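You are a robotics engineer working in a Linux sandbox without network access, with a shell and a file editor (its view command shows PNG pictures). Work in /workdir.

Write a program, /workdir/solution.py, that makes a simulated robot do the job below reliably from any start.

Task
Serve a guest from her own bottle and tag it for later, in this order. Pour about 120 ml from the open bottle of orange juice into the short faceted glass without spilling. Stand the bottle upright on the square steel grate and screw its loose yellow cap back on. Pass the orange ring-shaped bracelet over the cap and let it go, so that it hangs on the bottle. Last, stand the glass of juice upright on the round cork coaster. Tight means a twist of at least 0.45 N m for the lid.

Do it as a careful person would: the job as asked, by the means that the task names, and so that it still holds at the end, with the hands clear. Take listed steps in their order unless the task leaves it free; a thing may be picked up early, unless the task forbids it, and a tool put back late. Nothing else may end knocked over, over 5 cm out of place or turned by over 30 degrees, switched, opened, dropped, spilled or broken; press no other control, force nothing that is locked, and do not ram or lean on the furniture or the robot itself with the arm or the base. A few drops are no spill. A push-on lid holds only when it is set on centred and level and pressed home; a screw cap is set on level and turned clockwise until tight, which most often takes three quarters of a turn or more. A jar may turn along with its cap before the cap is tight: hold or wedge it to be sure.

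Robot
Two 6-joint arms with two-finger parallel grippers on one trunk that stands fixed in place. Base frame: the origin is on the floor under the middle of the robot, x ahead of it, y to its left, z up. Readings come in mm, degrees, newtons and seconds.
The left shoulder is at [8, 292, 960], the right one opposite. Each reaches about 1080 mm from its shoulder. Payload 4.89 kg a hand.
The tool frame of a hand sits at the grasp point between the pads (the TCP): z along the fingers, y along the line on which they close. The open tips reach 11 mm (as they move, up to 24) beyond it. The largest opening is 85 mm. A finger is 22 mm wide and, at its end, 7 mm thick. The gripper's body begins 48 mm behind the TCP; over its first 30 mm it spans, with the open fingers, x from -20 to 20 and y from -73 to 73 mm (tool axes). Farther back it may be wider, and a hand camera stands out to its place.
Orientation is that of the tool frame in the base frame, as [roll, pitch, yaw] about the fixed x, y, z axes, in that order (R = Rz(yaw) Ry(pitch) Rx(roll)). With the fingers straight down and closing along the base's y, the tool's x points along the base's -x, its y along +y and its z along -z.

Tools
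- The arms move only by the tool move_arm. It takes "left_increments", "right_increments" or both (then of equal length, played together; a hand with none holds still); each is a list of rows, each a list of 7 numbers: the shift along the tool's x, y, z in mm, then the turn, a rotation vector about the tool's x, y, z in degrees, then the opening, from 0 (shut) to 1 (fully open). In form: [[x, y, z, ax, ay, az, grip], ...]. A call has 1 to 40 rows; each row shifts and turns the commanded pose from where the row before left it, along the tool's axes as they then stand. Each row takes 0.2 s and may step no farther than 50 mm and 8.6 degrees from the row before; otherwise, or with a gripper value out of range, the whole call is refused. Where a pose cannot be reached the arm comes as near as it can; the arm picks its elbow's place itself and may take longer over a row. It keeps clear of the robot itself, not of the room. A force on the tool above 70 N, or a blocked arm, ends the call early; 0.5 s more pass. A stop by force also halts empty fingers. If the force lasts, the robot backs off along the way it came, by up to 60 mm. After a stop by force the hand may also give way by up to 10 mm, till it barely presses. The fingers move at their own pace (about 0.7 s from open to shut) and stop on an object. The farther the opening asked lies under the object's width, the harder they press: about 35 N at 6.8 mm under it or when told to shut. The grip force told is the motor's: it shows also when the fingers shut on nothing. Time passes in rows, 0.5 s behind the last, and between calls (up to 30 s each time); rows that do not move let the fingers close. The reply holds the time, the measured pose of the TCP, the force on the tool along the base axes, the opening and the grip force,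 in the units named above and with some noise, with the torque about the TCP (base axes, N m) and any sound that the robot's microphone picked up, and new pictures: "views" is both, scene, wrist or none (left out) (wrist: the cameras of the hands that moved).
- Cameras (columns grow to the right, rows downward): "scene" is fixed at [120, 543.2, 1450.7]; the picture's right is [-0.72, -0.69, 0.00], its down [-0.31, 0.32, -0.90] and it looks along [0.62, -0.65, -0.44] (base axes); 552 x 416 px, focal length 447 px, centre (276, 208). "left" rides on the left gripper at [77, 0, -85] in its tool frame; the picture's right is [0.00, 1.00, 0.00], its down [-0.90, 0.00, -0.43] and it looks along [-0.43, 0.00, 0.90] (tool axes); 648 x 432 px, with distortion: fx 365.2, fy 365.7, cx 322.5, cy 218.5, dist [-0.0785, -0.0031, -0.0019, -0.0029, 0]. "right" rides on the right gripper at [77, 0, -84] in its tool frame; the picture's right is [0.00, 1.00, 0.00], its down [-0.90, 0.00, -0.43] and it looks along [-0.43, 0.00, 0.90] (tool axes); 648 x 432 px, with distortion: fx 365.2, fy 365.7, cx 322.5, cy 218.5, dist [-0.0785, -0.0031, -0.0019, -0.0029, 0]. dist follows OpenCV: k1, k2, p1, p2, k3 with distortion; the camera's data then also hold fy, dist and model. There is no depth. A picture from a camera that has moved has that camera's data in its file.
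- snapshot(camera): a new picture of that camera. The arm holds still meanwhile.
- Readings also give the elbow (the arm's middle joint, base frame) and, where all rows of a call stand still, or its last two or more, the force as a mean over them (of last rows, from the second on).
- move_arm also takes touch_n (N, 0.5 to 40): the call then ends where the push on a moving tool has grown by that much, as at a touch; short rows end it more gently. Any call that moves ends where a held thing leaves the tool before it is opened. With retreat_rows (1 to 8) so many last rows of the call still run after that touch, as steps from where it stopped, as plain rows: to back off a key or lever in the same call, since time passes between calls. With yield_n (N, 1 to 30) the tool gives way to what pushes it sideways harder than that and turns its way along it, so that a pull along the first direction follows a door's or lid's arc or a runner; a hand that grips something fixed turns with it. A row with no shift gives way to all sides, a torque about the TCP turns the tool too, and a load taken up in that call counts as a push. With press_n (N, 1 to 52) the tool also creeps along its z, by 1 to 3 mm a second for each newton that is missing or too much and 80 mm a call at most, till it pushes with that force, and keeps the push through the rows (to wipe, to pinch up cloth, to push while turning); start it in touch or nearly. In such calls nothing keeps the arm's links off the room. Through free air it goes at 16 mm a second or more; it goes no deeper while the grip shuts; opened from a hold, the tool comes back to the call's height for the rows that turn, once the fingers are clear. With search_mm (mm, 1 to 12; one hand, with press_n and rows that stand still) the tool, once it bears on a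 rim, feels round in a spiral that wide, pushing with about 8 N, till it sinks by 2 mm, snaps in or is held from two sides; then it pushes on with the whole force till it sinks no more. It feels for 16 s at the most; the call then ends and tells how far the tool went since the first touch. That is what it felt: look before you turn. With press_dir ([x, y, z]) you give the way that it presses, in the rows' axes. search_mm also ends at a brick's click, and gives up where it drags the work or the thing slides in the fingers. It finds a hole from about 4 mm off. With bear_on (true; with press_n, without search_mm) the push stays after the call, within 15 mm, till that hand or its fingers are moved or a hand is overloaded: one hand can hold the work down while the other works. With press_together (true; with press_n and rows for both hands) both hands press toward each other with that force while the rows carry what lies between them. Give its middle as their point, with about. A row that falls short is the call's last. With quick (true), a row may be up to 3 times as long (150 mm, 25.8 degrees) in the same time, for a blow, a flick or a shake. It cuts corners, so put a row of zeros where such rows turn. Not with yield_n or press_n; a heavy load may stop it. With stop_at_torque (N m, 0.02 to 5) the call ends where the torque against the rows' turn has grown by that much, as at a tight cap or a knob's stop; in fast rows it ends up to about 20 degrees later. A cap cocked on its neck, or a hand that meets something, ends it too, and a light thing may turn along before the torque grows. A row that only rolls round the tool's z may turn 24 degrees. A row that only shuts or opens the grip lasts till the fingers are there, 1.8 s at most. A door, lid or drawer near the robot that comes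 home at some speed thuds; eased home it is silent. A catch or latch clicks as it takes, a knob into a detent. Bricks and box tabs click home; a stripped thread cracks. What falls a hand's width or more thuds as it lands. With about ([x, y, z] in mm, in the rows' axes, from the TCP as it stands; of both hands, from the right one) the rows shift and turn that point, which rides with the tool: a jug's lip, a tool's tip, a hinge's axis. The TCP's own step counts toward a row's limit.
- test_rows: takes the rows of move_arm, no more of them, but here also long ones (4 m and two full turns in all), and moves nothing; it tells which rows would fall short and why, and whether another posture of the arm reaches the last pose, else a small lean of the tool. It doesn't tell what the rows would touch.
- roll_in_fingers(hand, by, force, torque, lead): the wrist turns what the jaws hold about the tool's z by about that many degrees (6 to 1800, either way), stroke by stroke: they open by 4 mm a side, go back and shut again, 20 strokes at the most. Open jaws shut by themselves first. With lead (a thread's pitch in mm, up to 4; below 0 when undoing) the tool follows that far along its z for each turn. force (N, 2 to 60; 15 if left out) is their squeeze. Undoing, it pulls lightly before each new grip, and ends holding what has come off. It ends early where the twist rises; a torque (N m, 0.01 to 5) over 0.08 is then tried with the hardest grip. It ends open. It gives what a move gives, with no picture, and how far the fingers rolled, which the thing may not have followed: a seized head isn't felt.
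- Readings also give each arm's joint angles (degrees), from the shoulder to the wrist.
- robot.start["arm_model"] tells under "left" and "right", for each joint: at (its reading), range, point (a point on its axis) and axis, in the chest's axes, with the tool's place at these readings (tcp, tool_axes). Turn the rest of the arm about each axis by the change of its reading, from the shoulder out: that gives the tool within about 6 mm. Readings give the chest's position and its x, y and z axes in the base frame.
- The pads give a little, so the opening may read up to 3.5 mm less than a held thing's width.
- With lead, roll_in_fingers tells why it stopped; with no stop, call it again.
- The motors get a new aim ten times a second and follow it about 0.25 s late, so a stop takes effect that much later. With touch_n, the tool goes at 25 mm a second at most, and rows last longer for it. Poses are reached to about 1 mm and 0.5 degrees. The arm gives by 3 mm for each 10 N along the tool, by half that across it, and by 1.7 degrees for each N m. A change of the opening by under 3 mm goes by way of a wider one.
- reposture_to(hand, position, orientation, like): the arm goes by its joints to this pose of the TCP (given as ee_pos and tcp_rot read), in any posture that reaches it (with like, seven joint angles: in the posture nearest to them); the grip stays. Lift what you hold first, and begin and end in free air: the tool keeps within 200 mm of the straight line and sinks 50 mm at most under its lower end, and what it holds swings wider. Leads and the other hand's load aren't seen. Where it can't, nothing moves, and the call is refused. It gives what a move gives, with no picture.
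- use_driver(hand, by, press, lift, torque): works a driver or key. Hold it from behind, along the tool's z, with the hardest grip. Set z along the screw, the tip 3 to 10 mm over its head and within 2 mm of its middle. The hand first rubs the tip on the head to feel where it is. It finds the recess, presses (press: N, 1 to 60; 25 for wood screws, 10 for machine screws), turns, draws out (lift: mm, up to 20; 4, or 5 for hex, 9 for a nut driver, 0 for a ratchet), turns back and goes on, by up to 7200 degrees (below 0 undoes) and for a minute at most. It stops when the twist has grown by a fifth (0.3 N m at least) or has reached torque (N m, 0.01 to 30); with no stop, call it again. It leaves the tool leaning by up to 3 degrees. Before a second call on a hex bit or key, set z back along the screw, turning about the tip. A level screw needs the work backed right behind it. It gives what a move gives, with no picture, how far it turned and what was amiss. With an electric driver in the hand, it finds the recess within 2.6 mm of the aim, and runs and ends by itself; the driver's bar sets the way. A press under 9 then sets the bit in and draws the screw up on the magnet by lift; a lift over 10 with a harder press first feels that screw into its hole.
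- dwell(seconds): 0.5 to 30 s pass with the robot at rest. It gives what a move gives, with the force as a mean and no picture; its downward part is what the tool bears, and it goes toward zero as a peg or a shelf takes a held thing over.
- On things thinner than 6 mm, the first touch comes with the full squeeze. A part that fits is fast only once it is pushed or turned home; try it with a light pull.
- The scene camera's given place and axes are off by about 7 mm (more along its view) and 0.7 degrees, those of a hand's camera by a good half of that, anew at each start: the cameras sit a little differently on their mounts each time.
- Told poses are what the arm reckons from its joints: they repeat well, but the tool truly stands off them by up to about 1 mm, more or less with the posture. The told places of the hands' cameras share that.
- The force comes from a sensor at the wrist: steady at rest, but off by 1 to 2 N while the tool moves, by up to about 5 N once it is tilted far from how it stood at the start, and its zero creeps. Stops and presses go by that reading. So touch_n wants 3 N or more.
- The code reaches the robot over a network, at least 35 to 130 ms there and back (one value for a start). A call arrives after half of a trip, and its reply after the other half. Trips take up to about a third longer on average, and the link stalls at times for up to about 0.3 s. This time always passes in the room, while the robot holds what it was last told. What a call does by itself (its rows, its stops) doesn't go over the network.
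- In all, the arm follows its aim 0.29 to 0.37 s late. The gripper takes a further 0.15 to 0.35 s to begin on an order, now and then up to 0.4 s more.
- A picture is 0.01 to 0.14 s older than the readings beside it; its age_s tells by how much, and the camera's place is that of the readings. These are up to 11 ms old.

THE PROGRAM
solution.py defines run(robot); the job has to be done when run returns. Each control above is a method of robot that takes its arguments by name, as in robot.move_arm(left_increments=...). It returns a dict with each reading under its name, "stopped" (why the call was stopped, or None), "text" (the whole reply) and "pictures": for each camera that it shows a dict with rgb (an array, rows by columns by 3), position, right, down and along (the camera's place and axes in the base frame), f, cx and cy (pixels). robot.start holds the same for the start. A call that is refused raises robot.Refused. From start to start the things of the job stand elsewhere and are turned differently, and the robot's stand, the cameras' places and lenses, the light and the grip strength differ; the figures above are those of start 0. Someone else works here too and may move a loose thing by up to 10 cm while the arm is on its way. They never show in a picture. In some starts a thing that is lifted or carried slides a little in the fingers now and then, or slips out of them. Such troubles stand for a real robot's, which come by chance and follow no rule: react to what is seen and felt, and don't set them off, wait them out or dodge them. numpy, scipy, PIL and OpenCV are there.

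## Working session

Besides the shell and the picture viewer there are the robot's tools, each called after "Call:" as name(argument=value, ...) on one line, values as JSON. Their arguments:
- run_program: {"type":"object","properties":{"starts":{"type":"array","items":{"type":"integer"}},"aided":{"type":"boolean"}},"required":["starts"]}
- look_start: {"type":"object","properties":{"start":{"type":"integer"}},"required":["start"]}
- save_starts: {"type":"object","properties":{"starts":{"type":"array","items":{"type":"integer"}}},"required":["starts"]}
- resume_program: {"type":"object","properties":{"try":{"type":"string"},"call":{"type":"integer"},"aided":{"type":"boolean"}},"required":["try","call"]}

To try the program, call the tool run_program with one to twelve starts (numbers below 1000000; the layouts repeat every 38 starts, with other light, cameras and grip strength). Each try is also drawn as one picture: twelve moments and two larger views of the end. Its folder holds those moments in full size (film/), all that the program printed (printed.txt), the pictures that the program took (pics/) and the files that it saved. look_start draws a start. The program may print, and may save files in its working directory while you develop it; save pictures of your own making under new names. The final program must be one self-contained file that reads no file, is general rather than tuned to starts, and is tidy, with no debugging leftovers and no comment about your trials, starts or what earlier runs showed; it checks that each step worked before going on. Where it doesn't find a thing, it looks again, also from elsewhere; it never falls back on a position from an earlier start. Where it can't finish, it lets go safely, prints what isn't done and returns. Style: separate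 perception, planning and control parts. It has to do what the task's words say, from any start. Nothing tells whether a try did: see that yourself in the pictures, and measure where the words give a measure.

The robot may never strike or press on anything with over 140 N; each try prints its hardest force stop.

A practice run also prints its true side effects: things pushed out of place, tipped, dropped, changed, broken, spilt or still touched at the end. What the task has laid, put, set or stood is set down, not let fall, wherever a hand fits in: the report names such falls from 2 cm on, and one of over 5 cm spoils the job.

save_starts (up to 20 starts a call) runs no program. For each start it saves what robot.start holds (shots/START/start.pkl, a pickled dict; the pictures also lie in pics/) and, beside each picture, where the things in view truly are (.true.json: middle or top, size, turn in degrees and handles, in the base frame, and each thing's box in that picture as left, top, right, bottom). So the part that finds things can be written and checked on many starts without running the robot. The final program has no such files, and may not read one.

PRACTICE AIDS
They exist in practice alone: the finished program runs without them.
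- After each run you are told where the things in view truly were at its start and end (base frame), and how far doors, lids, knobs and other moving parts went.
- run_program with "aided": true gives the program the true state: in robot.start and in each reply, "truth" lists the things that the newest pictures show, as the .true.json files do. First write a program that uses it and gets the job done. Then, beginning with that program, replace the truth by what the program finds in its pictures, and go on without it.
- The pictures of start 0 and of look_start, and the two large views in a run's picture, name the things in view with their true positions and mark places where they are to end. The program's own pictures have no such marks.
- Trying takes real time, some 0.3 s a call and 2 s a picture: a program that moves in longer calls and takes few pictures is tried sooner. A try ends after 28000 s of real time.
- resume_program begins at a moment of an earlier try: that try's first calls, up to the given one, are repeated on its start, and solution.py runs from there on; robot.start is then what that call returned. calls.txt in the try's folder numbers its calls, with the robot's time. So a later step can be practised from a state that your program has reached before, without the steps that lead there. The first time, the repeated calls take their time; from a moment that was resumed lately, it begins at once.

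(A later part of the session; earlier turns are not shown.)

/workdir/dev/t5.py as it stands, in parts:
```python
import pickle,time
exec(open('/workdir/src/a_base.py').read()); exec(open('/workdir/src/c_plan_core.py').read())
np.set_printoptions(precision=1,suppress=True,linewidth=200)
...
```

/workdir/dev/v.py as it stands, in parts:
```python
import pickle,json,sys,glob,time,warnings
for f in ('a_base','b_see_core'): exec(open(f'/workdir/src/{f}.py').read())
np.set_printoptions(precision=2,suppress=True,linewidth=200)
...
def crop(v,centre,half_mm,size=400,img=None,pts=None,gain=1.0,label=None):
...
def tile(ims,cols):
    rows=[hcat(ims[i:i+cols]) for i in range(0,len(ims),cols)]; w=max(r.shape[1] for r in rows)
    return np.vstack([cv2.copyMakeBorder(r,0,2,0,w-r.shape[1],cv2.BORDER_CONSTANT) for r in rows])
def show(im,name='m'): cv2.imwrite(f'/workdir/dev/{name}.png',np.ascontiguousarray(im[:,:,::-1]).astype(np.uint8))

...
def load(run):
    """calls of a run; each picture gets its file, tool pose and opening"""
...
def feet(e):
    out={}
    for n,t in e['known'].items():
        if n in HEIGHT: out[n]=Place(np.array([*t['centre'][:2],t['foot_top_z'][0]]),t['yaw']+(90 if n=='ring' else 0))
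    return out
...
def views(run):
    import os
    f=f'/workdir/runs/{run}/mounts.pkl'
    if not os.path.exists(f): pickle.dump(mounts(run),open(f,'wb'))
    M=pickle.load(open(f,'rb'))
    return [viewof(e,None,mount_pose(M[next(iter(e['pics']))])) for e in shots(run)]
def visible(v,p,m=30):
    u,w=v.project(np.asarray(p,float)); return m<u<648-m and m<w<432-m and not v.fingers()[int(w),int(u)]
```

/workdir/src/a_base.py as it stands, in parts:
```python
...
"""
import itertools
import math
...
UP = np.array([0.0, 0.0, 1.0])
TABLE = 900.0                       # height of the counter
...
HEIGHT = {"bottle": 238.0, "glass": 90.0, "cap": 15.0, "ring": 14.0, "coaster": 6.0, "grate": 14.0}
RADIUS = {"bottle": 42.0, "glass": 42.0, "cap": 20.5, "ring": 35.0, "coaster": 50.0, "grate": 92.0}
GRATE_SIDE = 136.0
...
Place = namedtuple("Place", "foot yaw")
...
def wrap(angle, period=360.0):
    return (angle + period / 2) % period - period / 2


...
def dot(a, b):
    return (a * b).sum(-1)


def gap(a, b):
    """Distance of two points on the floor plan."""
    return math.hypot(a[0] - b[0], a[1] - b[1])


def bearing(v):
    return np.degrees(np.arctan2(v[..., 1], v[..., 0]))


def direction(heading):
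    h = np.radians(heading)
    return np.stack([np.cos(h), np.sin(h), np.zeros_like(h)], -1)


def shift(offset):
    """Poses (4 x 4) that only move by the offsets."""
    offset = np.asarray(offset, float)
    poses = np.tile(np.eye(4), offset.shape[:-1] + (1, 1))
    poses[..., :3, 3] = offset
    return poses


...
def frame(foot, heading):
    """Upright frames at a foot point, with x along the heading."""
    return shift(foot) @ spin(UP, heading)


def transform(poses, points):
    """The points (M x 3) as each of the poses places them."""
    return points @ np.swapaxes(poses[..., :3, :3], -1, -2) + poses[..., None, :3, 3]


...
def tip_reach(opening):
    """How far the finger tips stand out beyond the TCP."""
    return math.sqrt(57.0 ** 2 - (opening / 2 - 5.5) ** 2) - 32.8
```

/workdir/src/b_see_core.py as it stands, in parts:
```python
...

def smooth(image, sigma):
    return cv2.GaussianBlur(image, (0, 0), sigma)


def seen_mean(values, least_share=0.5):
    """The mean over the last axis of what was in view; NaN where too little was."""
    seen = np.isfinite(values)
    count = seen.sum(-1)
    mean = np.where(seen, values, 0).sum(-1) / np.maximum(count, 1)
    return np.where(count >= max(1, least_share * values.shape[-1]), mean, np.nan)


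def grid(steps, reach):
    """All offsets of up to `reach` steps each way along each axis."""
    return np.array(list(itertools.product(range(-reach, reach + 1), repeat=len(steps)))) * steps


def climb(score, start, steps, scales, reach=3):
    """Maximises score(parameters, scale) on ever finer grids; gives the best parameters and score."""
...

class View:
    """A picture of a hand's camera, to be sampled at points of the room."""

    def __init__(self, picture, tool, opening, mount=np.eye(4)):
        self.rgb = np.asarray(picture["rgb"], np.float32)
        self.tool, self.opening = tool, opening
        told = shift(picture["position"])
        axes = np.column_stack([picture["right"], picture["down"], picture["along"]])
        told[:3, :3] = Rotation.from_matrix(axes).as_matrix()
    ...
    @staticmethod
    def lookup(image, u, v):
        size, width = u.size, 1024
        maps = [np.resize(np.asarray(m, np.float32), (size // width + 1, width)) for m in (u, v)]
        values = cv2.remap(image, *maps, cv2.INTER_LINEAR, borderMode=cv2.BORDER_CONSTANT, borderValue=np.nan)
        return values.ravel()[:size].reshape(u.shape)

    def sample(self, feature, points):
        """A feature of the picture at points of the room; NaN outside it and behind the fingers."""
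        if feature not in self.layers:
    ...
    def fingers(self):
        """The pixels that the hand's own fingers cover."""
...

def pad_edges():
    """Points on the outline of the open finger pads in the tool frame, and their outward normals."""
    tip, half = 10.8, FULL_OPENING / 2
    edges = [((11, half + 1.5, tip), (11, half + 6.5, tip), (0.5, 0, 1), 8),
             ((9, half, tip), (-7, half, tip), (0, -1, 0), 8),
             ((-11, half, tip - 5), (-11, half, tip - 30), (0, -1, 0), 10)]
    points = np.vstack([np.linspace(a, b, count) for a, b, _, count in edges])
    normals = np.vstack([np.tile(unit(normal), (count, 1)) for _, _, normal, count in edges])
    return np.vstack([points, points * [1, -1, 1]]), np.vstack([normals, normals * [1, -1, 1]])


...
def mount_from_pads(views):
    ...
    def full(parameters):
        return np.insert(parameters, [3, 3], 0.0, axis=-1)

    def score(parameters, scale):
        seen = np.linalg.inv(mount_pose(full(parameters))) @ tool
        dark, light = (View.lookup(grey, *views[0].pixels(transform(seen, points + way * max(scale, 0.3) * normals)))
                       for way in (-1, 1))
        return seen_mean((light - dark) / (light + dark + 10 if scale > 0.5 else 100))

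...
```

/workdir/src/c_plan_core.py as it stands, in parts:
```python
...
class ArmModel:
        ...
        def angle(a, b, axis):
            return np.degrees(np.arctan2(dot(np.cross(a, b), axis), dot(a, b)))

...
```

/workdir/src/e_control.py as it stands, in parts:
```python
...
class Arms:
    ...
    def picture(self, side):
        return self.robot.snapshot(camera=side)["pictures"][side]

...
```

View /workdir/dev/m.png

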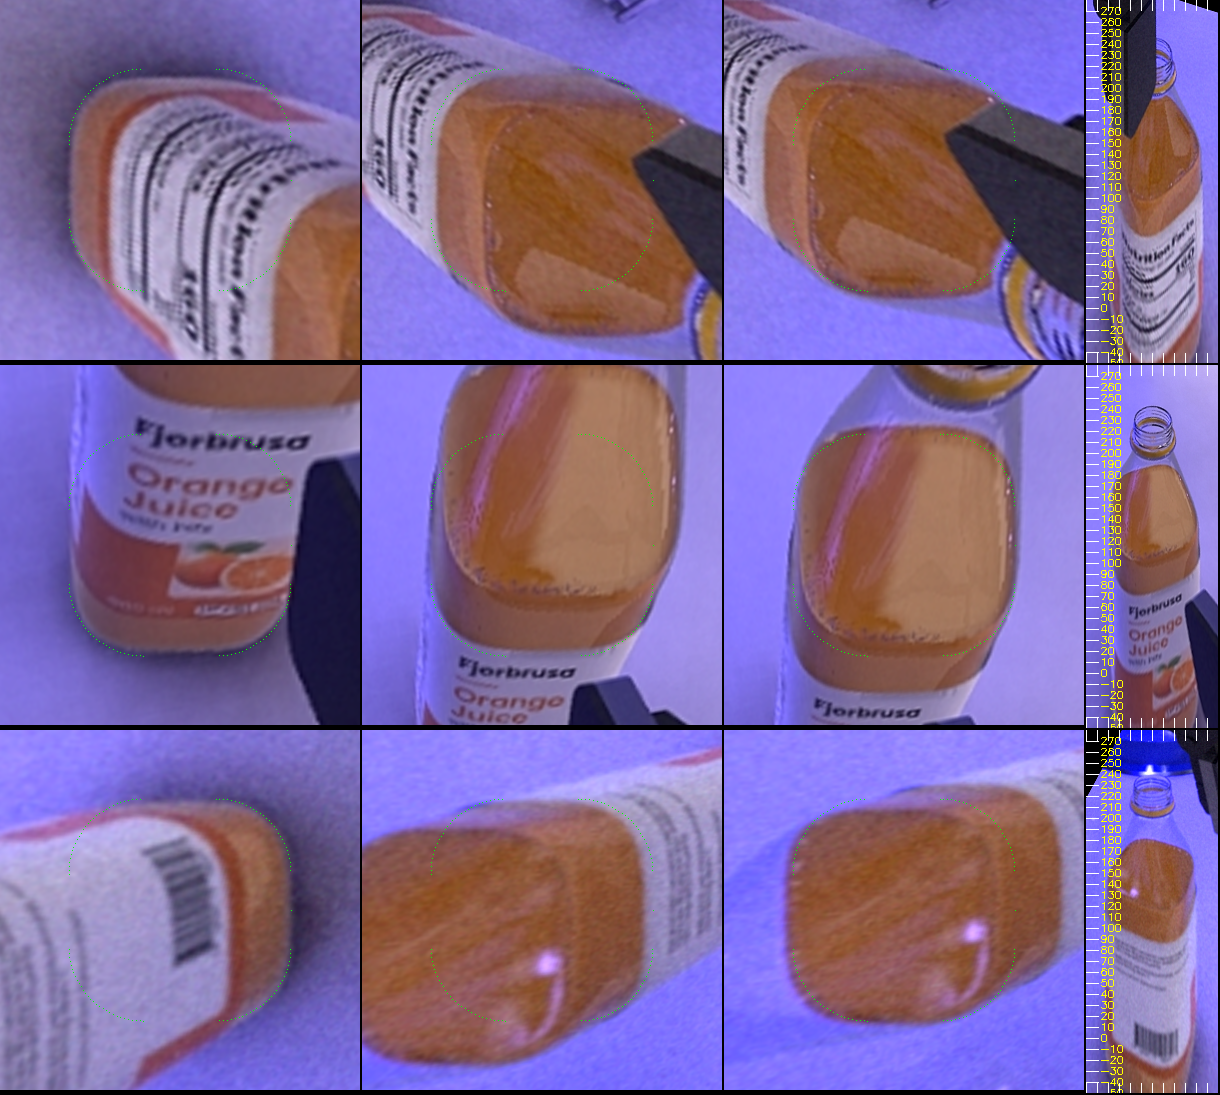

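```bash
cd /workdir; python - <<'E'
p='src/b_see_core.py'; s=open(p).read()
a=s.index('class View:'); b=s.index('def pad_edges')
s=s[:a]+'''def hull_pixels(view, points):
    return cv2.convexHull(np.column_stack(view.project(points)).round().astype(np.int32))


def finger_blocks(opening):
    """Corners, in the tool frame, of blocks that enclose the fingers."""
    tip, half = tip_reach(opening), opening / 2
    parts = [(11, (0, 8), (0, -38)), (12, (7, 15), (-8, -40)), (20, (-8, 36), (-40, -62))]
    return [np.array([(a, sign * (half + y), tip + z) for a in (-x, x) for y in ys for z in zs])
            for sign in (-1, 1) for x, ys, zs in parts]


class View:
    """A picture of a hand's camera, to be sampled at points of the room."""

    def __init__(self, picture, tool, opening, mount=np.eye(4)):
        self.rgb = np.asarray(picture["rgb"], np.float32)
        self.tool, self.opening = tool, opening
        self.told = shift(picture["position"])
        axes = np.column_stack([picture["right"], picture["down"], picture["along"]])
        self.told[:3, :3] = Rotation.from_matrix(axes).as_matrix()
        self.focal = float(picture["f"]), float(picture.get("fy", picture["f"]))
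        self.centre = float(picture["cx"]), float(picture["cy"])
        self.distortion = [float(k) for k in picture.get("dist", np.zeros(5))]
        self.features = {}
        self.set_mount(mount)

    def set_mount(self, mount):
        """Corrects the told place of the camera."""
        self.camera = self.told @ mount
        self.eye = self.camera[:3, 3]
        self.hidden, self.layers = np.zeros(self.rgb.shape[:2], np.uint8), {}
        self.hide(transform(self.tool, block) for block in finger_blocks(self.opening))

    def hide(self, solids):
        """Leaves out what the solids, each given by points on its outside, cover in the picture."""
        mask = np.zeros_like(self.hidden)
        for points in solids:
            if ((points - self.eye) @ self.camera[:3, 2]).min() > 1:
                cv2.fillConvexPoly(mask, hull_pixels(self, points), 1)
        self.hidden, self.layers = self.hidden | cv2.dilate(mask, np.ones((7, 7), np.uint8)), {}
        return self

    def without(self, solids):
        return copy.copy(self).hide(solids)

    def pixels(self, local):
        """Columns and rows of points given in the camera's frame."""
        local = np.asarray(local, np.float32)
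        depth = np.maximum(local[..., 2], 1.0)
        x, y = np.clip(local[..., 0] / depth, -3, 3), np.clip(local[..., 1] / depth, -3, 3)
        k1, k2, p1, p2, k3 = self.distortion
        r2 = np.minimum(x * x + y * y, 2.0)
        gain = 1 + r2 * (k1 + r2 * (k2 + r2 * k3))
        u = (x * gain + 2 * p1 * x * y + p2 * (r2 + 2 * x * x)) * self.focal[0] + self.centre[0]
        v = (y * gain + 2 * p2 * x * y + p1 * (r2 + 2 * y * y)) * self.focal[1] + self.centre[1]
        return np.where(local[..., 2] > 1, u, -10), v

    def project(self, points):
        return self.pixels((points - self.eye) @ self.camera[:3, :3])

    def shows(self, points, border=0):
        u, v = self.project(points)
        return (u > border) & (u < self.rgb.shape[1] - border) & (v > border) & (v < self.rgb.shape[0] - border)

    def pixel_size(self, points):
        return np.linalg.norm(points - self.eye, axis=-1) / self.focal[0]

    def layer(self, feature, blur=0.0):
        """A feature of the picture, blurred by so many pixels; NaN where it is hidden."""
        if feature not in self.features:
            self.features[feature] = feature(self.rgb).astype(np.float32)
        if (feature, blur) not in self.layers:
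            image = self.features[feature].copy()
            image[self.hidden > 0] = 0
            if blur:
                weight = smooth(1 - self.hidden.astype(np.float32), blur)
                image = (smooth(image, blur).T / np.maximum(weight, 0.01).T).T.copy()
            image[self.hidden > 0] = np.nan
            self.layers[feature, blur] = image
        return self.layers[feature, blur]

    def sample(self, feature, points, blur=0.0):
        return lookup(self.layer(feature, blur), *self.project(points))

    def trace(self, curves):
        """Pixels along curves (... x M x 3), and the unit steps across them to the right of their way."""
        u, v = self.project(curves)
        du, dv = np.diff(u), np.diff(v)
        length = np.maximum(np.hypot(du, dv), 1e-3)
        return u[..., 1:] - du / 2, v[..., 1:] - dv / 2, -dv / length, du / length

    def alignment(self, curves, blur=0.0):
        """How well an edge of any kind runs along each piece of the curves."""
        u, v, du, dv = self.trace(curves)
        edges = lookup(self.layer(edge_field, blur), u, v)
        return edges[..., 0] * (du * du - dv * dv) + edges[..., 1] * 2 * du * dv

    def contrast(self, feature, curves, reach):
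        """How much higher a feature is so many pixels to the left of each piece than to its right."""
        u, v, du, dv = self.trace(curves)
        image = self.layer(feature)
        return lookup(image, u - reach * du, v - reach * dv) - lookup(image, u + reach * du, v + reach * dv)


'''+s[b:]
s=s.replace('''def grid(steps, reach):''','''def lookup(image, u, v):
    """The image's values at columns u and rows v; NaN outside it."""
    maps = [np.resize(np.asarray(m, np.float32), (u.size // 1024 + 1, 1024)) for m in (u, v)]
    values = cv2.remap(image, *maps, cv2.INTER_LINEAR, borderMode=cv2.BORDER_CONSTANT, borderValue=(np.nan,) * 4)
    return values.reshape(-1, *image.shape[2:])[:u.size].reshape(u.shape + image.shape[2:])


def grid(steps, reach):''')
s=s.replace('View.lookup(','lookup(')
s+='''

def edge_field(rgb):
    """Edges of colour, faint ones as well as strong ones, as vectors at twice their normal's angle."""
    image = np.log(smooth(rgb, 1.0) + 12)
    dx, dy = cv2.Sobel(image, -1, 1, 0), cv2.Sobel(image, -1, 0, 1)
    grain = dx[::3, ::3][(rgb[::3, ::3].min(2) > 25) & (rgb[::3, ::3].max(2) < 250)]
    whiten = np.eye(3)
    for _ in range(3):
        size = np.linalg.norm(grain @ whiten, axis=1)
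        quiet = grain[size <= np.quantile(size, 0.7)]
        spread, axes = np.linalg.eigh(quiet.T @ quiet / len(quiet) + 1e-5 * np.eye(3))
        whiten = (axes / np.sqrt(spread)).astype(np.float32)
    dx, dy = dx @ whiten, dy @ whiten
    xx, yy, xy = dot(dx, dx), dot(dy, dy), dot(dx, dy)
    return np.dstack([xx - yy, 2 * xy]) / (smooth(xx + yy, 3.0) + EDGE_FLOOR)[..., None]
'''
s=s.replace('''

def smooth(image, sigma):''','''
EDGE_FLOOR = 20.0                   # the squared strength, in units of the grain, at which an edge half counts


def smooth(image, sigma):''')
open(p,'w').write(s)
p='src/a_base.py'; s=open(p).read(); s=s.replace('import itertools','import copy\nimport itertools'); open(p,'w').write(s)
E
cat > src/b_see_things.py <<'E'


# ---- how the things look ----

def surface(places, angles, radii, heights, order=2.0):
    """Points on upright bodies (N x 4: foot and yaw) where their walls face the given angles.

    Their section is a circle, or with an order under 2 a square with rounded corners.
    """
    if order == 2.0:
        outward = direction(angles)
    else:
        facing = direction(angles - places[:, 3:])
        powers = np.abs(facing) ** (order - 1)
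        local = np.sign(facing) * powers / dot(powers, np.abs(facing))[..., None] ** (1 - 1 / order)
        outward = local[..., :1] * direction(places[:, 3:]) + local[..., 1:2] * direction(places[:, 3:] + 90)
    return places[:, None, :3] + np.asarray(radii)[..., None] * outward + np.asarray(heights)[..., None] * UP


def arc(eye, places, radius, height, first, last, count, order=2.0):
    """Level arcs, counter-clockwise; the angles count from the side that faces the camera."""
    angles = bearing(eye - places[:, :3])[:, None] + np.linspace(first, last, count)
    return surface(places, angles, radius, height, order)


def silhouette(eye, places, profile, count, order=2.0):
    """The outline of upright bodies with a profile of (radius, height), counter-clockwise as seen."""
    radii, heights = np.array(profile, float).T
    to_eye = eye - places[:, :3]
    lean = radii + np.gradient(radii, heights) * (to_eye[:, 2:] - heights)
    flank = np.degrees(np.arccos(np.clip(lean / np.hypot(to_eye[:, :1], to_eye[:, 1:2]), -0.99, 0.99)))
    sweep = np.linspace(-1, 1, count + 2)[1:-1]
    angles = np.hstack([flank[:, :1] * sweep, flank, 180 + (180 - flank[:, -1:]) * sweep, -flank[:, ::-1]])
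    rings = np.concatenate([[0] * count, range(len(radii)), [-1] * count, range(len(radii))[::-1]]).astype(int)
    curve = surface(places, bearing(to_eye)[:, None] + angles, radii[rings], heights[rings], order)
    return np.concatenate([curve, curve[:, :1]], 1)


GLASS_PROFILE = [(29.5 + 0.15 * z, z) for z in range(1, 56, 9)] + [(41.3, 63), (41.5, 72), (41.7, 81), (41.8, 89)]
BOTTLE_ORDER = 1.42


def glass_curves(eye, places):
    return [silhouette(eye, places, GLASS_PROFILE, 12)]
E
cd dev; sed -i "s/for f in ('a_base','b_see_core'):/for f in ('a_base','b_see_core','b_see_things'):/; s/v.fingers()\[int(w),int(u)\]/v.hidden[int(w),int(u)]/" v.py
cat > t13.py <<'E'
from v import *
ims=[]
for s in (0,2,4,5,7,8,9,10):
    V=views(f'008_start{s}'); g=feet(V[-1].e)['glass'].foot
    k=0
    for i,v in enumerate(V):
        if visible(v,g+45*UP,45) and k<3:
            k+=1; E=v.layer(edge_field); m=np.nan_to_num(np.hypot(E[...,0],E[...,1]))
            c=glass_curves(v.eye,np.r_[g,0][None])[0]
            ims.append(crop(v,g+45*UP,75,250,img=np.dstack([m*200]*3),pts=c,label=f'{s}/{i} {np.nanmean(v.alignment(c)):.2f}'))
show(tile(ims,6))
E
python t13.py
```

```text
(no output)
```

View /workdir/dev/m.png

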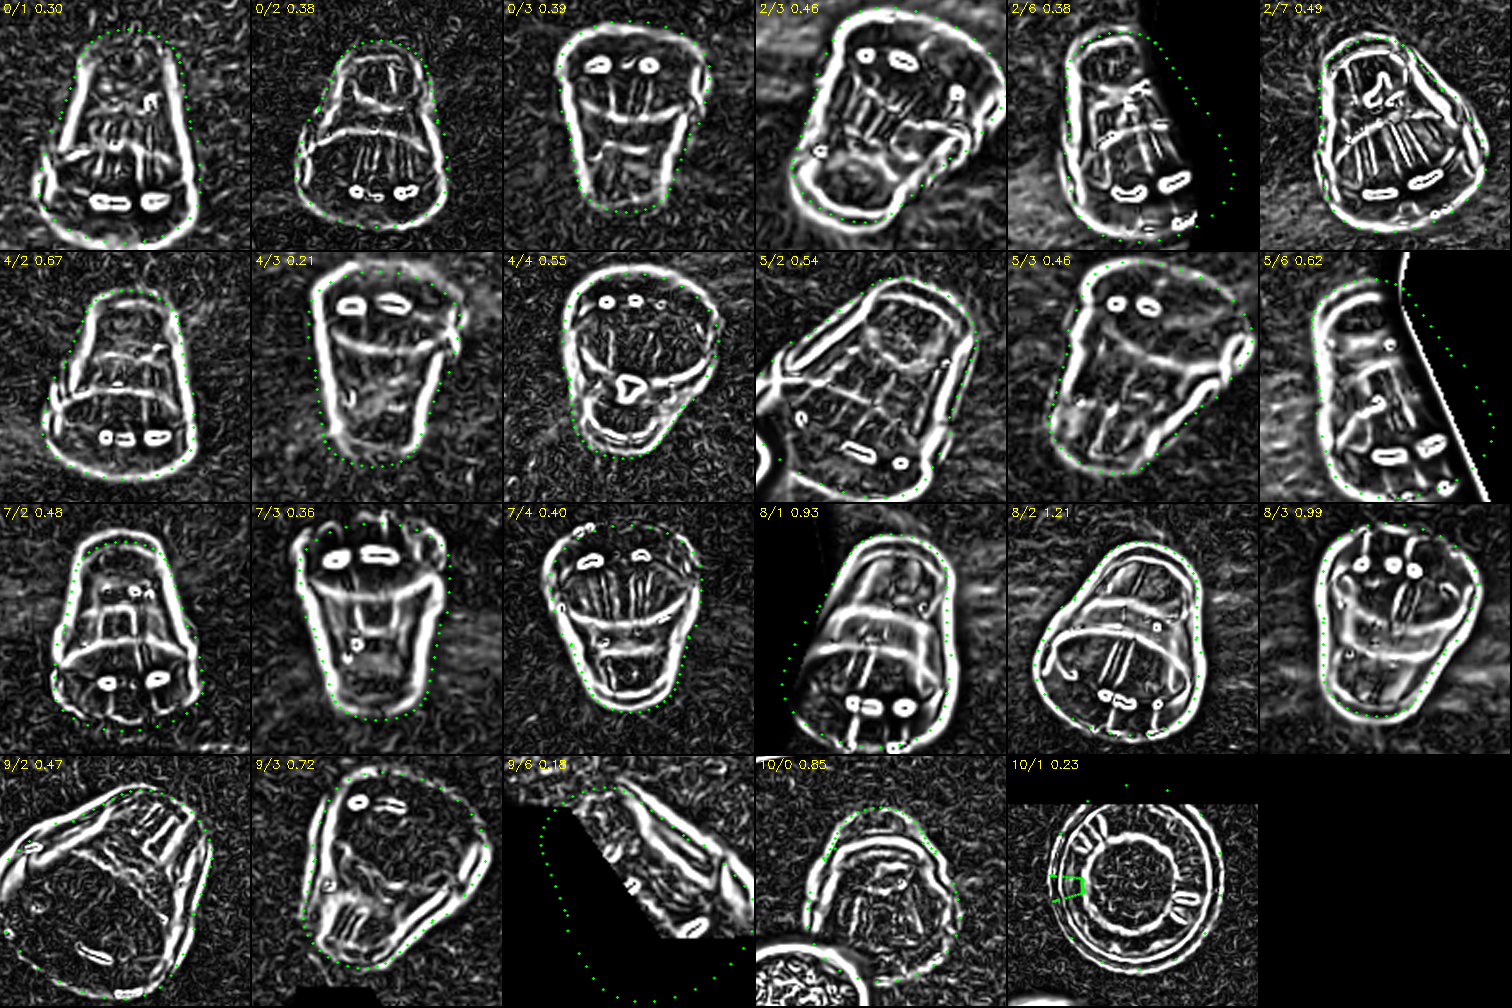

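```bash
cd /workdir; python - <<'E'
p='src/b_see_things.py'; s=open(p).read()
s=s[:s.index('GLASS_PROFILE =')]+'''GLASS_PROFILE = [(28.3 + 0.15 * z, z) for z in range(1, 56, 9)] + [(40.5, z) for z in (63, 72, 81, 89)]
BOTTLE_PROFILE = [(36.0, 3)] + [(36.7, z) for z in range(15, 130, 14)]
BOTTLE_ORDER = 1.42
LABEL_TOP = 129.5


def bottle_curves(eye, places):
    body = silhouette(eye, places, BOTTLE_PROFILE, 11, BOTTLE_ORDER)
    near, flank = 11, len(BOTTLE_PROFILE)
    return [body[:, :near + flank], body[:, 2 * near + flank:],
            arc(eye, places, 36.9, LABEL_TOP, -75, 75, 16, BOTTLE_ORDER)]


def glass_curves(eye, places):
    return [silhouette(eye, places, GLASS_PROFILE, 12), arc(eye, places, 40.5, 89.5, -70, 70, 11)]


def disc_curves(name):
    return lambda eye, places: [silhouette(eye, places, [(RADIUS[name], 0.5), (RADIUS[name], HEIGHT[name])], 12)]


def ring_curves(eye, places):
    return [silhouette(eye, places, [(32.0, 0.5), (32.0, 13.5)], 12),
            arc(eye, places, 29.0, 13.5, -55, 55, 7), arc(eye, places, 29.0, 0.5, 125, 235, 7)]


def grate_curves(eye, places):
    poses = frame(places[:, :3], places[:, 3])
    span = np.linspace(-GRATE_SIDE / 2, GRATE_SIDE / 2, 9)
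    return [transform(poses, np.column_stack([span, np.full(9, y), np.full(9, HEIGHT["grate"])])) for y in span[::2] * 0.93]


# How a thing is known in a picture: the curves that its edges run along; arcs (radius, height,
# half their angle) on which it is warm in colour and beside it; the step of the search; the
# yaws that look different; the finest blur that its edges are matched at; the least score.
Look = namedtuple("Look", "curves warm cold step yaws finest least")
LOOKS = {
    "bottle": Look(bottle_curves, (38, 9, 50), (62, 0, 60), 8.0, (0, 30, 60), 0.0, 0.3),
    "grate": Look(grate_curves, None, None, 22.0, range(0, 180, 20), 6.0, 0.3),
    "coaster": Look(disc_curves("coaster"), (36, 6, 160), (66, 0, 160), 8.0, (0,), 0.0, 0.3),
    "cap": Look(disc_curves("cap"), (11, 15, 160), (36, 7, 160), 6.0, (0,), 0.0, 0.3),
    "ring": Look(ring_curves, (30.5, 7, 160), (12, 7, 160), 6.0, (0,), 0.0, 0.3),
    "glass": Look(glass_curves, None, None, 6.0, (0,), 0.0, 0.2),
}


def match(name, view, places, blur):
    """How well a view shows the thing at each of the places, with edges blurred by so many mm; NaN if it can't tell."""
    look, scores = LOOKS[name], np.full(len(places), np.nan)
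    inside = view.shows(places[:, :3] + HEIGHT[name] / 3 * UP, -40)
    if not inside.any():
        return scores
    places = places[inside]
    blur = round(2 * max(blur, look.finest) / np.median(view.pixel_size(places[:, :3]))) / 2
    pieces = np.hstack([view.alignment(curve, blur) for curve in look.curves(view.eye, places)])
    scores[inside] = seen_mean(pieces, 0.55) * np.isfinite(pieces).mean(1) ** 0.5
    if look.warm:
        warm, cold = (seen_mean(view.sample(warmth, arc(view.eye, places, radius, height, -half, half, 7)), 0.2)
                      for radius, height, half in (look.warm, look.cold))
        scores[inside] *= np.clip(np.nan_to_num(warm - cold, nan=0.05) / 0.08, 0, 1)
    return scores


def joint_match(name, views, places, blur):
    scores = np.array([match(name, view, places, blur) for view in views])
    return np.nansum(scores, 0) / np.maximum(np.isfinite(scores).sum(0), 1)


def refine(name, views, place, blurs=(3.0, 1.5, 0.7, 0.3)):
    """The nearest place at which the views agree best with the thing's look, and its score."""
    turns = len(LOOKS[name].yaws) > 1

    def places(parameters):
        x, y, yaw = parameters.T if turns else (*parameters.T, 0 * parameters[:, 0])
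        return np.column_stack([x, y, np.full(len(x), place.foot[2]), yaw])

    start = [*place.foot[:2], place.yaw][:2 + turns]
    best, score = climb(lambda parameters, blur: joint_match(name, views, places(parameters), blur),
                        start, (0.7, 0.7, 2.0)[:len(start)], blurs)
    return Place(np.array([*best[:2], place.foot[2]]), best[2] if turns else place.yaw), score


def candidates(name, views, low, high, height=TABLE, count=4):
    """The best few places of a thing between two corners of the floor plan, with their scores."""
    look = LOOKS[name]
    xs, ys = (np.arange(a, b + look.step, look.step) for a, b in zip(low, high))
    places = np.array(np.meshgrid(xs, ys, [height], look.yaws)).reshape(4, -1).T
    scores, found = joint_match(name, views, places, look.step / 2), []
    for _ in range(count):
        best = places[scores.argmax()]
        found.append(refine(name, views, Place(best[:3], best[3])))
        scores[np.linalg.norm(places[:, :2] - best[:2], axis=1) < 25] = -np.inf
    return sorted(found, key=lambda candidate: -candidate[1])


def solid_of(name, place):
    """Points whose hull encloses a standing thing."""
    if name == "grate":
        corners = np.array(list(itertools.product((-1, 1), (-1, 1), (0, 1))))
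        return transform(frame(*place), corners * [GRATE_SIDE / 2 + 4, GRATE_SIDE / 2 + 4, HEIGHT[name]])
    rings = [(45, 0), (45, 160), (24, 238)] if name == "bottle" else [(RADIUS[name] + 3, z) for z in (0, HEIGHT[name])]
    return place.foot + np.vstack([radius * direction(np.arange(0.0, 360, 20)) + z * UP for radius, z in rings])
'''
open(p,'w').write(s)
E
cd dev; cat > t14.py <<'E'
from v import *
use=eval(sys.argv[1]) if len(sys.argv)>1 else range(10)
for s in (0,2,4,5,6,7,8,9,10):
    V=views(f'008_start{s}'); T=feet(load(f'008_start{s}')[-1]); V=[V[i] for i in use]; out=f'{s:2d} '; t=time.time()
    for n in LOOKS:
        C=candidates(n,V,(380,-560),(1200,600)); p,sc=C[0]
        nxt=max([c[1] for c in C if gap(c[0].foot,p.foot)>30],default=0)
        e=p.foot[:2]-T[n].foot[:2] if n in T else np.zeros(2)
        out+='%s(%3.0f,%3.0f%s) %.2f/%.2f  '%(n[:3],*e,',%3.0f'%wrap(p.yaw-T[n].yaw,90 if n=='bottle' else 180) if n in('bottle','grate') else '',sc,nxt)
        for v in V: v.hide([solid_of(n,p)])
    print(out,'%.1fs'%(time.time()-t),flush=True)
E
python t14.py
```

```text
 0 bot(  0,  1, -1) 1.14/0.52  gra(  0,  0, 89) 0.75/0.00  coa(  1, -0) 1.76/0.41  cap( -0,  1) 1.39/0.41  rin(  4,  3) 1.31/0.19  gla(-345,273) 0.59/0.44   7.9s
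 2 bot( -0, -1,  1) 1.30/0.48  gra( -2,  2, 90) 0.74/0.00  coa( -1, -2) 1.80/0.63  cap( -4, -0) 1.30/0.64  rin( -6, -2) 1.37/0.30  gla( -4,  2) 0.64/0.59   7.4s
 4 bot( -1,  0,  2) 1.28/0.73  gra( -4, -3,-89) 0.63/0.59  coa( -1,  1) 1.82/0.45  cap( -1,  0) 1.12/0.43  rin(  3, -1) 1.74/0.19  gla(  4, -0) 0.48/0.43   8.3s
 5 bot(  3, -3,  1) 1.33/0.49  gra(  4,  3,-90) 0.74/0.00  coa(  0,  1) 1.99/0.43  cap( -1, -1) 1.41/0.77  rin(  0, -1) 1.48/0.20  gla( -0, -2) 0.61/0.61   8.0s
 6 bot(  3, -3,  7) 1.04/0.63  gra( -2, -3, 89) 0.68/0.00  coa(  2, -1) 2.12/0.40  cap(  2, -3) 1.27/0.39  rin( -0, -5) 1.03/0.25  gla(-482, 15) 0.98/0.46   8.4s
 7 bot(  3,  2,  1) 1.33/0.84  gra( -7,  6, 89) 0.67/0.61  coa( -5, -0) 2.09/0.54  cap( -3,  0) 1.36/0.53  rin( -1, -1) 1.45/0.21  gla(  2, -1) 0.54/0.53   8.1s
 8 bot(  2,  1,  0) 1.07/0.53  gra(  2,  6,-90) 0.70/0.00  coa(  0,  1) 1.62/0.33  cap(  0,  0) 1.37/0.37  rin( -0, -2) 1.41/0.21  gla(-512,144) 1.07/0.72   7.9s
 9 bot(  1,  3,  6) 0.92/0.56  gra( -2, -5,-90) 0.68/0.00  coa( -1, -1) 1.67/0.52  cap( -2, -0) 1.28/0.42  rin( -2, -2) 1.52/0.23  gla(-175,431) 0.60/0.50   7.9s
10 bot(  3, -2, -1) 1.25/0.81  gra( -1, -2,-90) 0.71/0.59  coa(  1, -1) 1.53/0.58  cap(  1, -1) 1.47/0.36  rin( -1, -3) 1.51/0.25  gla( -2, -1) 0.50/0.45   6.9s
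```

```bash
cd /workdir/dev; cat > t15.py <<'E'
from v import *
ims=[]
for s in (0,6,8,9,5,2):
    V=views(f'008_start{s}'); T=feet(load(f'008_start{s}')[-1])
    for n in T:
        if n!='glass':
            for v in V: v.hide([solid_of(n,T[n])])
    C=[c for c in candidates('glass',V,(380,-560),(1200,600)) if gap(c[0].foot,T['glass'].foot)>30]
    P=np.r_[C[0][0].foot,0][None]; sc=np.array([match('glass',v,P,0.3)[0] for v in V]); Pt=np.r_[refine('glass',V,T['glass'])[0].foot,0][None]
    print(s,P,sc,'true',np.array([match('glass',v,Pt,0.3)[0] for v in V]))
    v=V[np.nanargmax(sc)]; E=v.layer(edge_field); m=np.nan_to_num(np.hypot(E[...,0],E[...,1])); c=np.hstack(glass_curves(v.eye,P))
    ims+=[crop(v,P[0,:3]+45*UP,95,250,pts=c,gain=1.4),crop(v,P[0,:3]+45*UP,95,250,img=np.dstack([m*200]*3),pts=c)]
show(tile(ims,6))
E
python t15.py
```

```text
0 [[643.23 470.67 900.     0.  ]] [0.65 0.53  nan  nan  nan  nan  nan  nan  nan  nan] true [ nan 0.37 0.37 0.51 0.52  nan  nan  nan 0.43  nan]
6 [[443.9  254.01 900.     0.  ]] [0.98  nan  nan  nan  nan  nan  nan  nan  nan  nan] true [ nan 0.42 0.5  0.44 0.38  nan  nan  nan  nan  nan]
8 [[442.15 256.76 900.     0.  ]] [1.07  nan  nan  nan  nan  nan  nan  nan  nan  nan] true [ nan 0.94 1.04 0.75 0.85  nan  nan 0.35 0.39  nan]
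9 [[690.74 470.18 900.     0.  ]] [nan 0.6 nan nan nan nan nan nan nan nan] true [0.37  nan 0.67 0.34  nan  nan  nan 0.52 0.61  nan]
5 [[ 398.84 -230.14  900.      0.  ]] [ nan  nan  nan  nan  nan 0.61  nan  nan  nan  nan] true [ nan  nan 0.46 0.53 0.35  nan 0.43 0.55 1.03 0.95]
2 [[ 651.54 -190.43  900.      0.  ]] [ nan  nan  nan  nan  nan  nan 0.52  nan  nan  nan] true [ nan  nan 0.37 0.75 0.81  nan 0.67 0.64 0.58  nan]
```

View /workdir/dev/m.png

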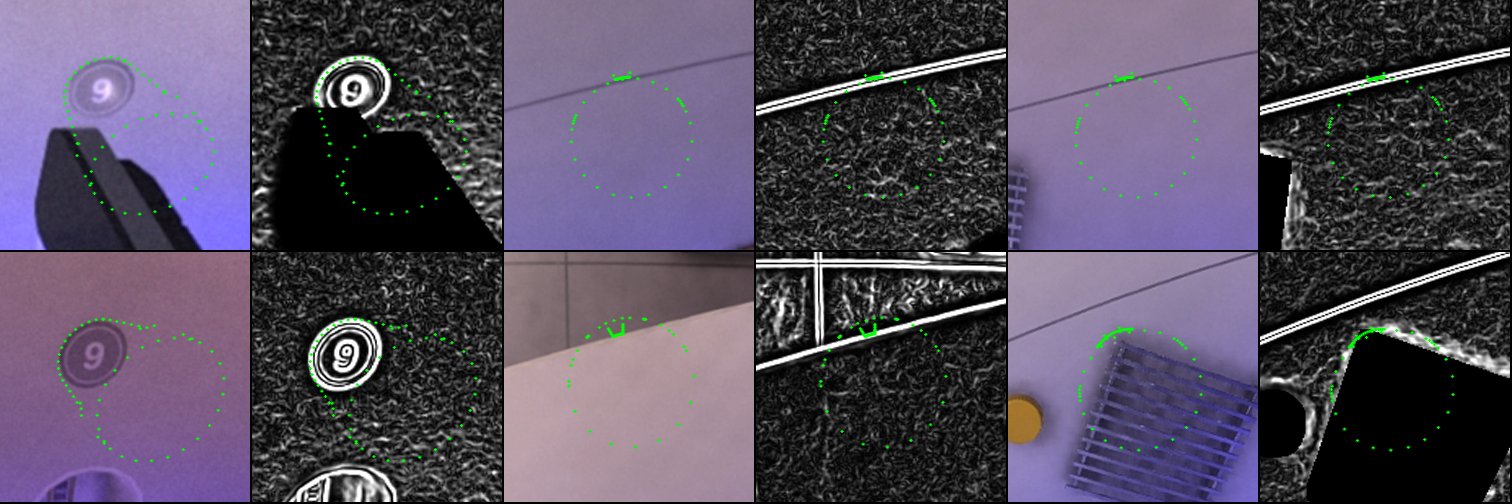

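```bash
cd /workdir; python - <<'E'
p='src/b_see_core.py'; s=open(p).read()
a=s.index('    def trace(self'); b=s.index('def pad_edges')
s=s[:a]+'''    def trace(self, curves):
        """The pieces of curves (N x M x 3 each) in the picture: middles, unit steps to their right, lengths."""
        u, v = zip(*map(self.project, curves))
        du, dv = (np.hstack([np.diff(part) for part in parts]) for parts in (u, v))
        u, v = (np.hstack([part[:, 1:] for part in parts]) for parts in (u, v))
        length = np.maximum(np.hypot(du, dv), 1e-3)
        return u - du / 2, v - dv / 2, -dv / length, du / length, length

    def alignment(self, curves, blur=0.0):
        """How well edges of any kind run along the curves."""
        u, v, du, dv, length = self.trace(curves)
        edges = lookup(self.layer(edge_field, blur), u, v)
        along = edges[..., 0] * (du * du - dv * dv) + edges[..., 1] * 2 * du * dv
        return support(along / (0.7 + np.abs(along)), length)

    def contrast(self, feature, curves, reach):
        """How much higher a feature is so many pixels to the left of the curves than to their right."""
        u, v, du, dv, length = self.trace(curves)
        left, right = (lookup(self.layer(feature), u + way * du, v + way * dv) for way in (-reach, reach))
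        return support(left - right, length)


'''+s[b:]
s=s.replace('''def lookup(image, u, v):''','''def support(values, lengths):
    """The mean along curves, lowered where part of them is out of view; NaN where about half is."""
    share = dot(np.isfinite(values), lengths) / lengths.sum(-1)
    total = dot(np.nan_to_num(values), lengths) / lengths.sum(-1)
    return np.where(share > 0.55, total / np.sqrt(np.maximum(share, 0.55)), np.nan)


def lookup(image, u, v):''')
open(p,'w').write(s)
p='src/b_see_things.py'; s=open(p).read()
s=s.replace('''    pieces = np.hstack([view.alignment(curve, blur) for curve in look.curves(view.eye, places)])
    scores[inside] = seen_mean(pieces, 0.55) * np.isfinite(pieces).mean(1) ** 0.5
''','''    scores[inside] = view.alignment(look.curves(view.eye, places), blur)
''')
s=s.replace('''    return np.nansum(scores, 0) / np.maximum(np.isfinite(scores).sum(0), 1)''','''    return np.nansum(scores, 0) / (np.isfinite(scores).sum(0) + 0.5 * (len(views) > 1) + 1e-9)''')
open(p,'w').write(s)
E
cd dev; python t14.py; python t14.py "(0,1,3,5,6,8)"
```

```text
 0 bot(  0,  1, -4) 0.49/0.22  gra(  0,  0, 89) 0.44/0.00  coa(  0,  0) 0.60/0.16  cap( -0,  1) 0.54/0.22  rin(  2,  3) 0.53/0.08  gla(  0, -2) 0.30/0.22   6.7s
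 2 bot(  0, -1,  3) 0.51/0.18  gra( -4,  1, 89) 0.43/0.36  coa( -1, -2) 0.58/0.19  cap( -4, -0) 0.51/0.22  rin( -6, -2) 0.48/0.12  gla( -2,  0) 0.32/0.16   6.5s
 4 bot( -0, -0,  3) 0.52/0.25  gra( -2, -4,-89) 0.39/0.35  coa( -1,  1) 0.60/0.20  cap( -0, -0) 0.47/0.22  rin(  3, -1) 0.56/0.09  gla(  3, -0) 0.28/0.20   6.5s
 5 bot(  2, -3,  2) 0.51/0.19  gra( -1,  0,-88) 0.42/0.35  coa(  0,  1) 0.64/0.21  cap( -1, -1) 0.57/0.34  rin(  1, -1) 0.59/0.09  gla(  0, -2) 0.35/0.21   6.7s
 6 bot(  3, -2, -1) 0.45/0.22  gra(  1, -3,-89) 0.40/0.29  coa(  2, -1) 0.60/0.21  cap(  1, -3) 0.50/0.19  rin( -1, -5) 0.47/0.12  gla(  2, -2) 0.31/0.20   6.9s
 7 bot(  3,  2,  5) 0.53/0.29  gra( -6, 10,-89) 0.40/0.33  coa( -6, -0) 0.59/0.21  cap( -4,  0) 0.46/0.28  rin( -1, -0) 0.53/0.07  gla(  4,  1) 0.28/0.22   7.0s
 8 bot(  1,  1,  0) 0.48/0.18  gra(  5,  2,-90) 0.41/0.36  coa( -1,  0) 0.58/0.16  cap(  0,  0) 0.48/0.19  rin(  0, -2) 0.56/0.08  gla(  0,  1) 0.36/0.19   7.0s
 9 bot(  0,  2,  5) 0.47/0.20  gra( -4, -2,-90) 0.41/0.00  coa( -1, -1) 0.62/0.25  cap( -2, -1) 0.48/0.24  rin( -2, -2) 0.60/0.09  gla( -0,  0) 0.25/0.21   7.2s
10 bot(  2, -0, -6) 0.47/0.23  gra( -1,  0, 89) 0.38/0.34  coa(  0, -1) 0.54/0.17  cap(  0, -1) 0.51/0.17  rin( -1, -3) 0.54/0.06  gla( -3, -0) 0.29/0.21   6.6s
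 0 bot( -1,  1, -3) 0.55/0.22  gra(  0,  0, 89) 0.44/0.00  coa( -0,  0) 0.57/0.16  cap( -0,  1) 0.54/0.22  rin(  2,  3) 0.53/0.08  gla(  0, -2) 0.27/0.22   5.1s
 2 bot(  0, -1,  3) 0.47/0.39  gra( -4,  1, 89) 0.43/0.00  coa( -1, -2) 0.58/0.19  cap( -4, -0) 0.51/0.22  rin( -6, -2) 0.48/0.12  gla( -5,  1) 0.33/0.17   5.2s
 4 bot( -2,  0,  4) 0.46/0.25  gra( -2, -4,-89) 0.39/0.31  coa( -1,  1) 0.60/0.20  cap( -1,  0) 0.45/0.22  rin(  3, -1) 0.56/0.09  gla(  4,  2) 0.20/0.20   4.9s
 5 bot(  3, -2,  3) 0.45/0.25  gra( -1,  0,-88) 0.42/0.00  coa(  0,  1) 0.64/0.20  cap( -0, -0) 0.58/0.36  rin(  1, -0) 0.56/0.10  gla( -1, -2) 0.35/0.22   4.9s
 6 bot(  3, -3,  6) 0.40/0.25  gra(  1, -3,-89) 0.40/0.00  coa(  2, -1) 0.60/0.19  cap(  1, -3) 0.50/0.19  rin( -1, -3) 0.45/0.12  gla(  2, -1) 0.27/0.20   5.0s
 7 bot(  4,  2,  1) 0.57/0.29  gra( -6, 10,-89) 0.40/0.00  coa( -6, -0) 0.59/0.21  cap( -4,  0) 0.46/0.28  rin( -1, -0) 0.53/0.07  gla(  3,  1) 0.25/0.22   4.8s
 8 bot(  1, -0,  2) 0.43/0.18  gra(  5,  2,-90) 0.41/0.36  coa( -1,  0) 0.58/0.16  cap(  0,  0) 0.48/0.20  rin(  0, -2) 0.56/0.09  gla(  0,  1) 0.33/0.19   4.9s
 9 bot(  0,  4, 15) 0.47/0.20  gra( -4, -2,-90) 0.41/0.00  coa( -1, -1) 0.59/0.25  cap( -2, -1) 0.48/0.24  rin( -2, -2) 0.60/0.09  gla( -1,  1) 0.27/0.21   4.7s
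10 bot(  2, -0, -5) 0.47/0.23  gra( -1, -0, 89) 0.38/0.00  coa(  0, -1) 0.54/0.17  cap(  0, -1) 0.51/0.17  rin( -1, -3) 0.54/0.06  gla( -3, -0) 0.29/0.21   4.8s
```

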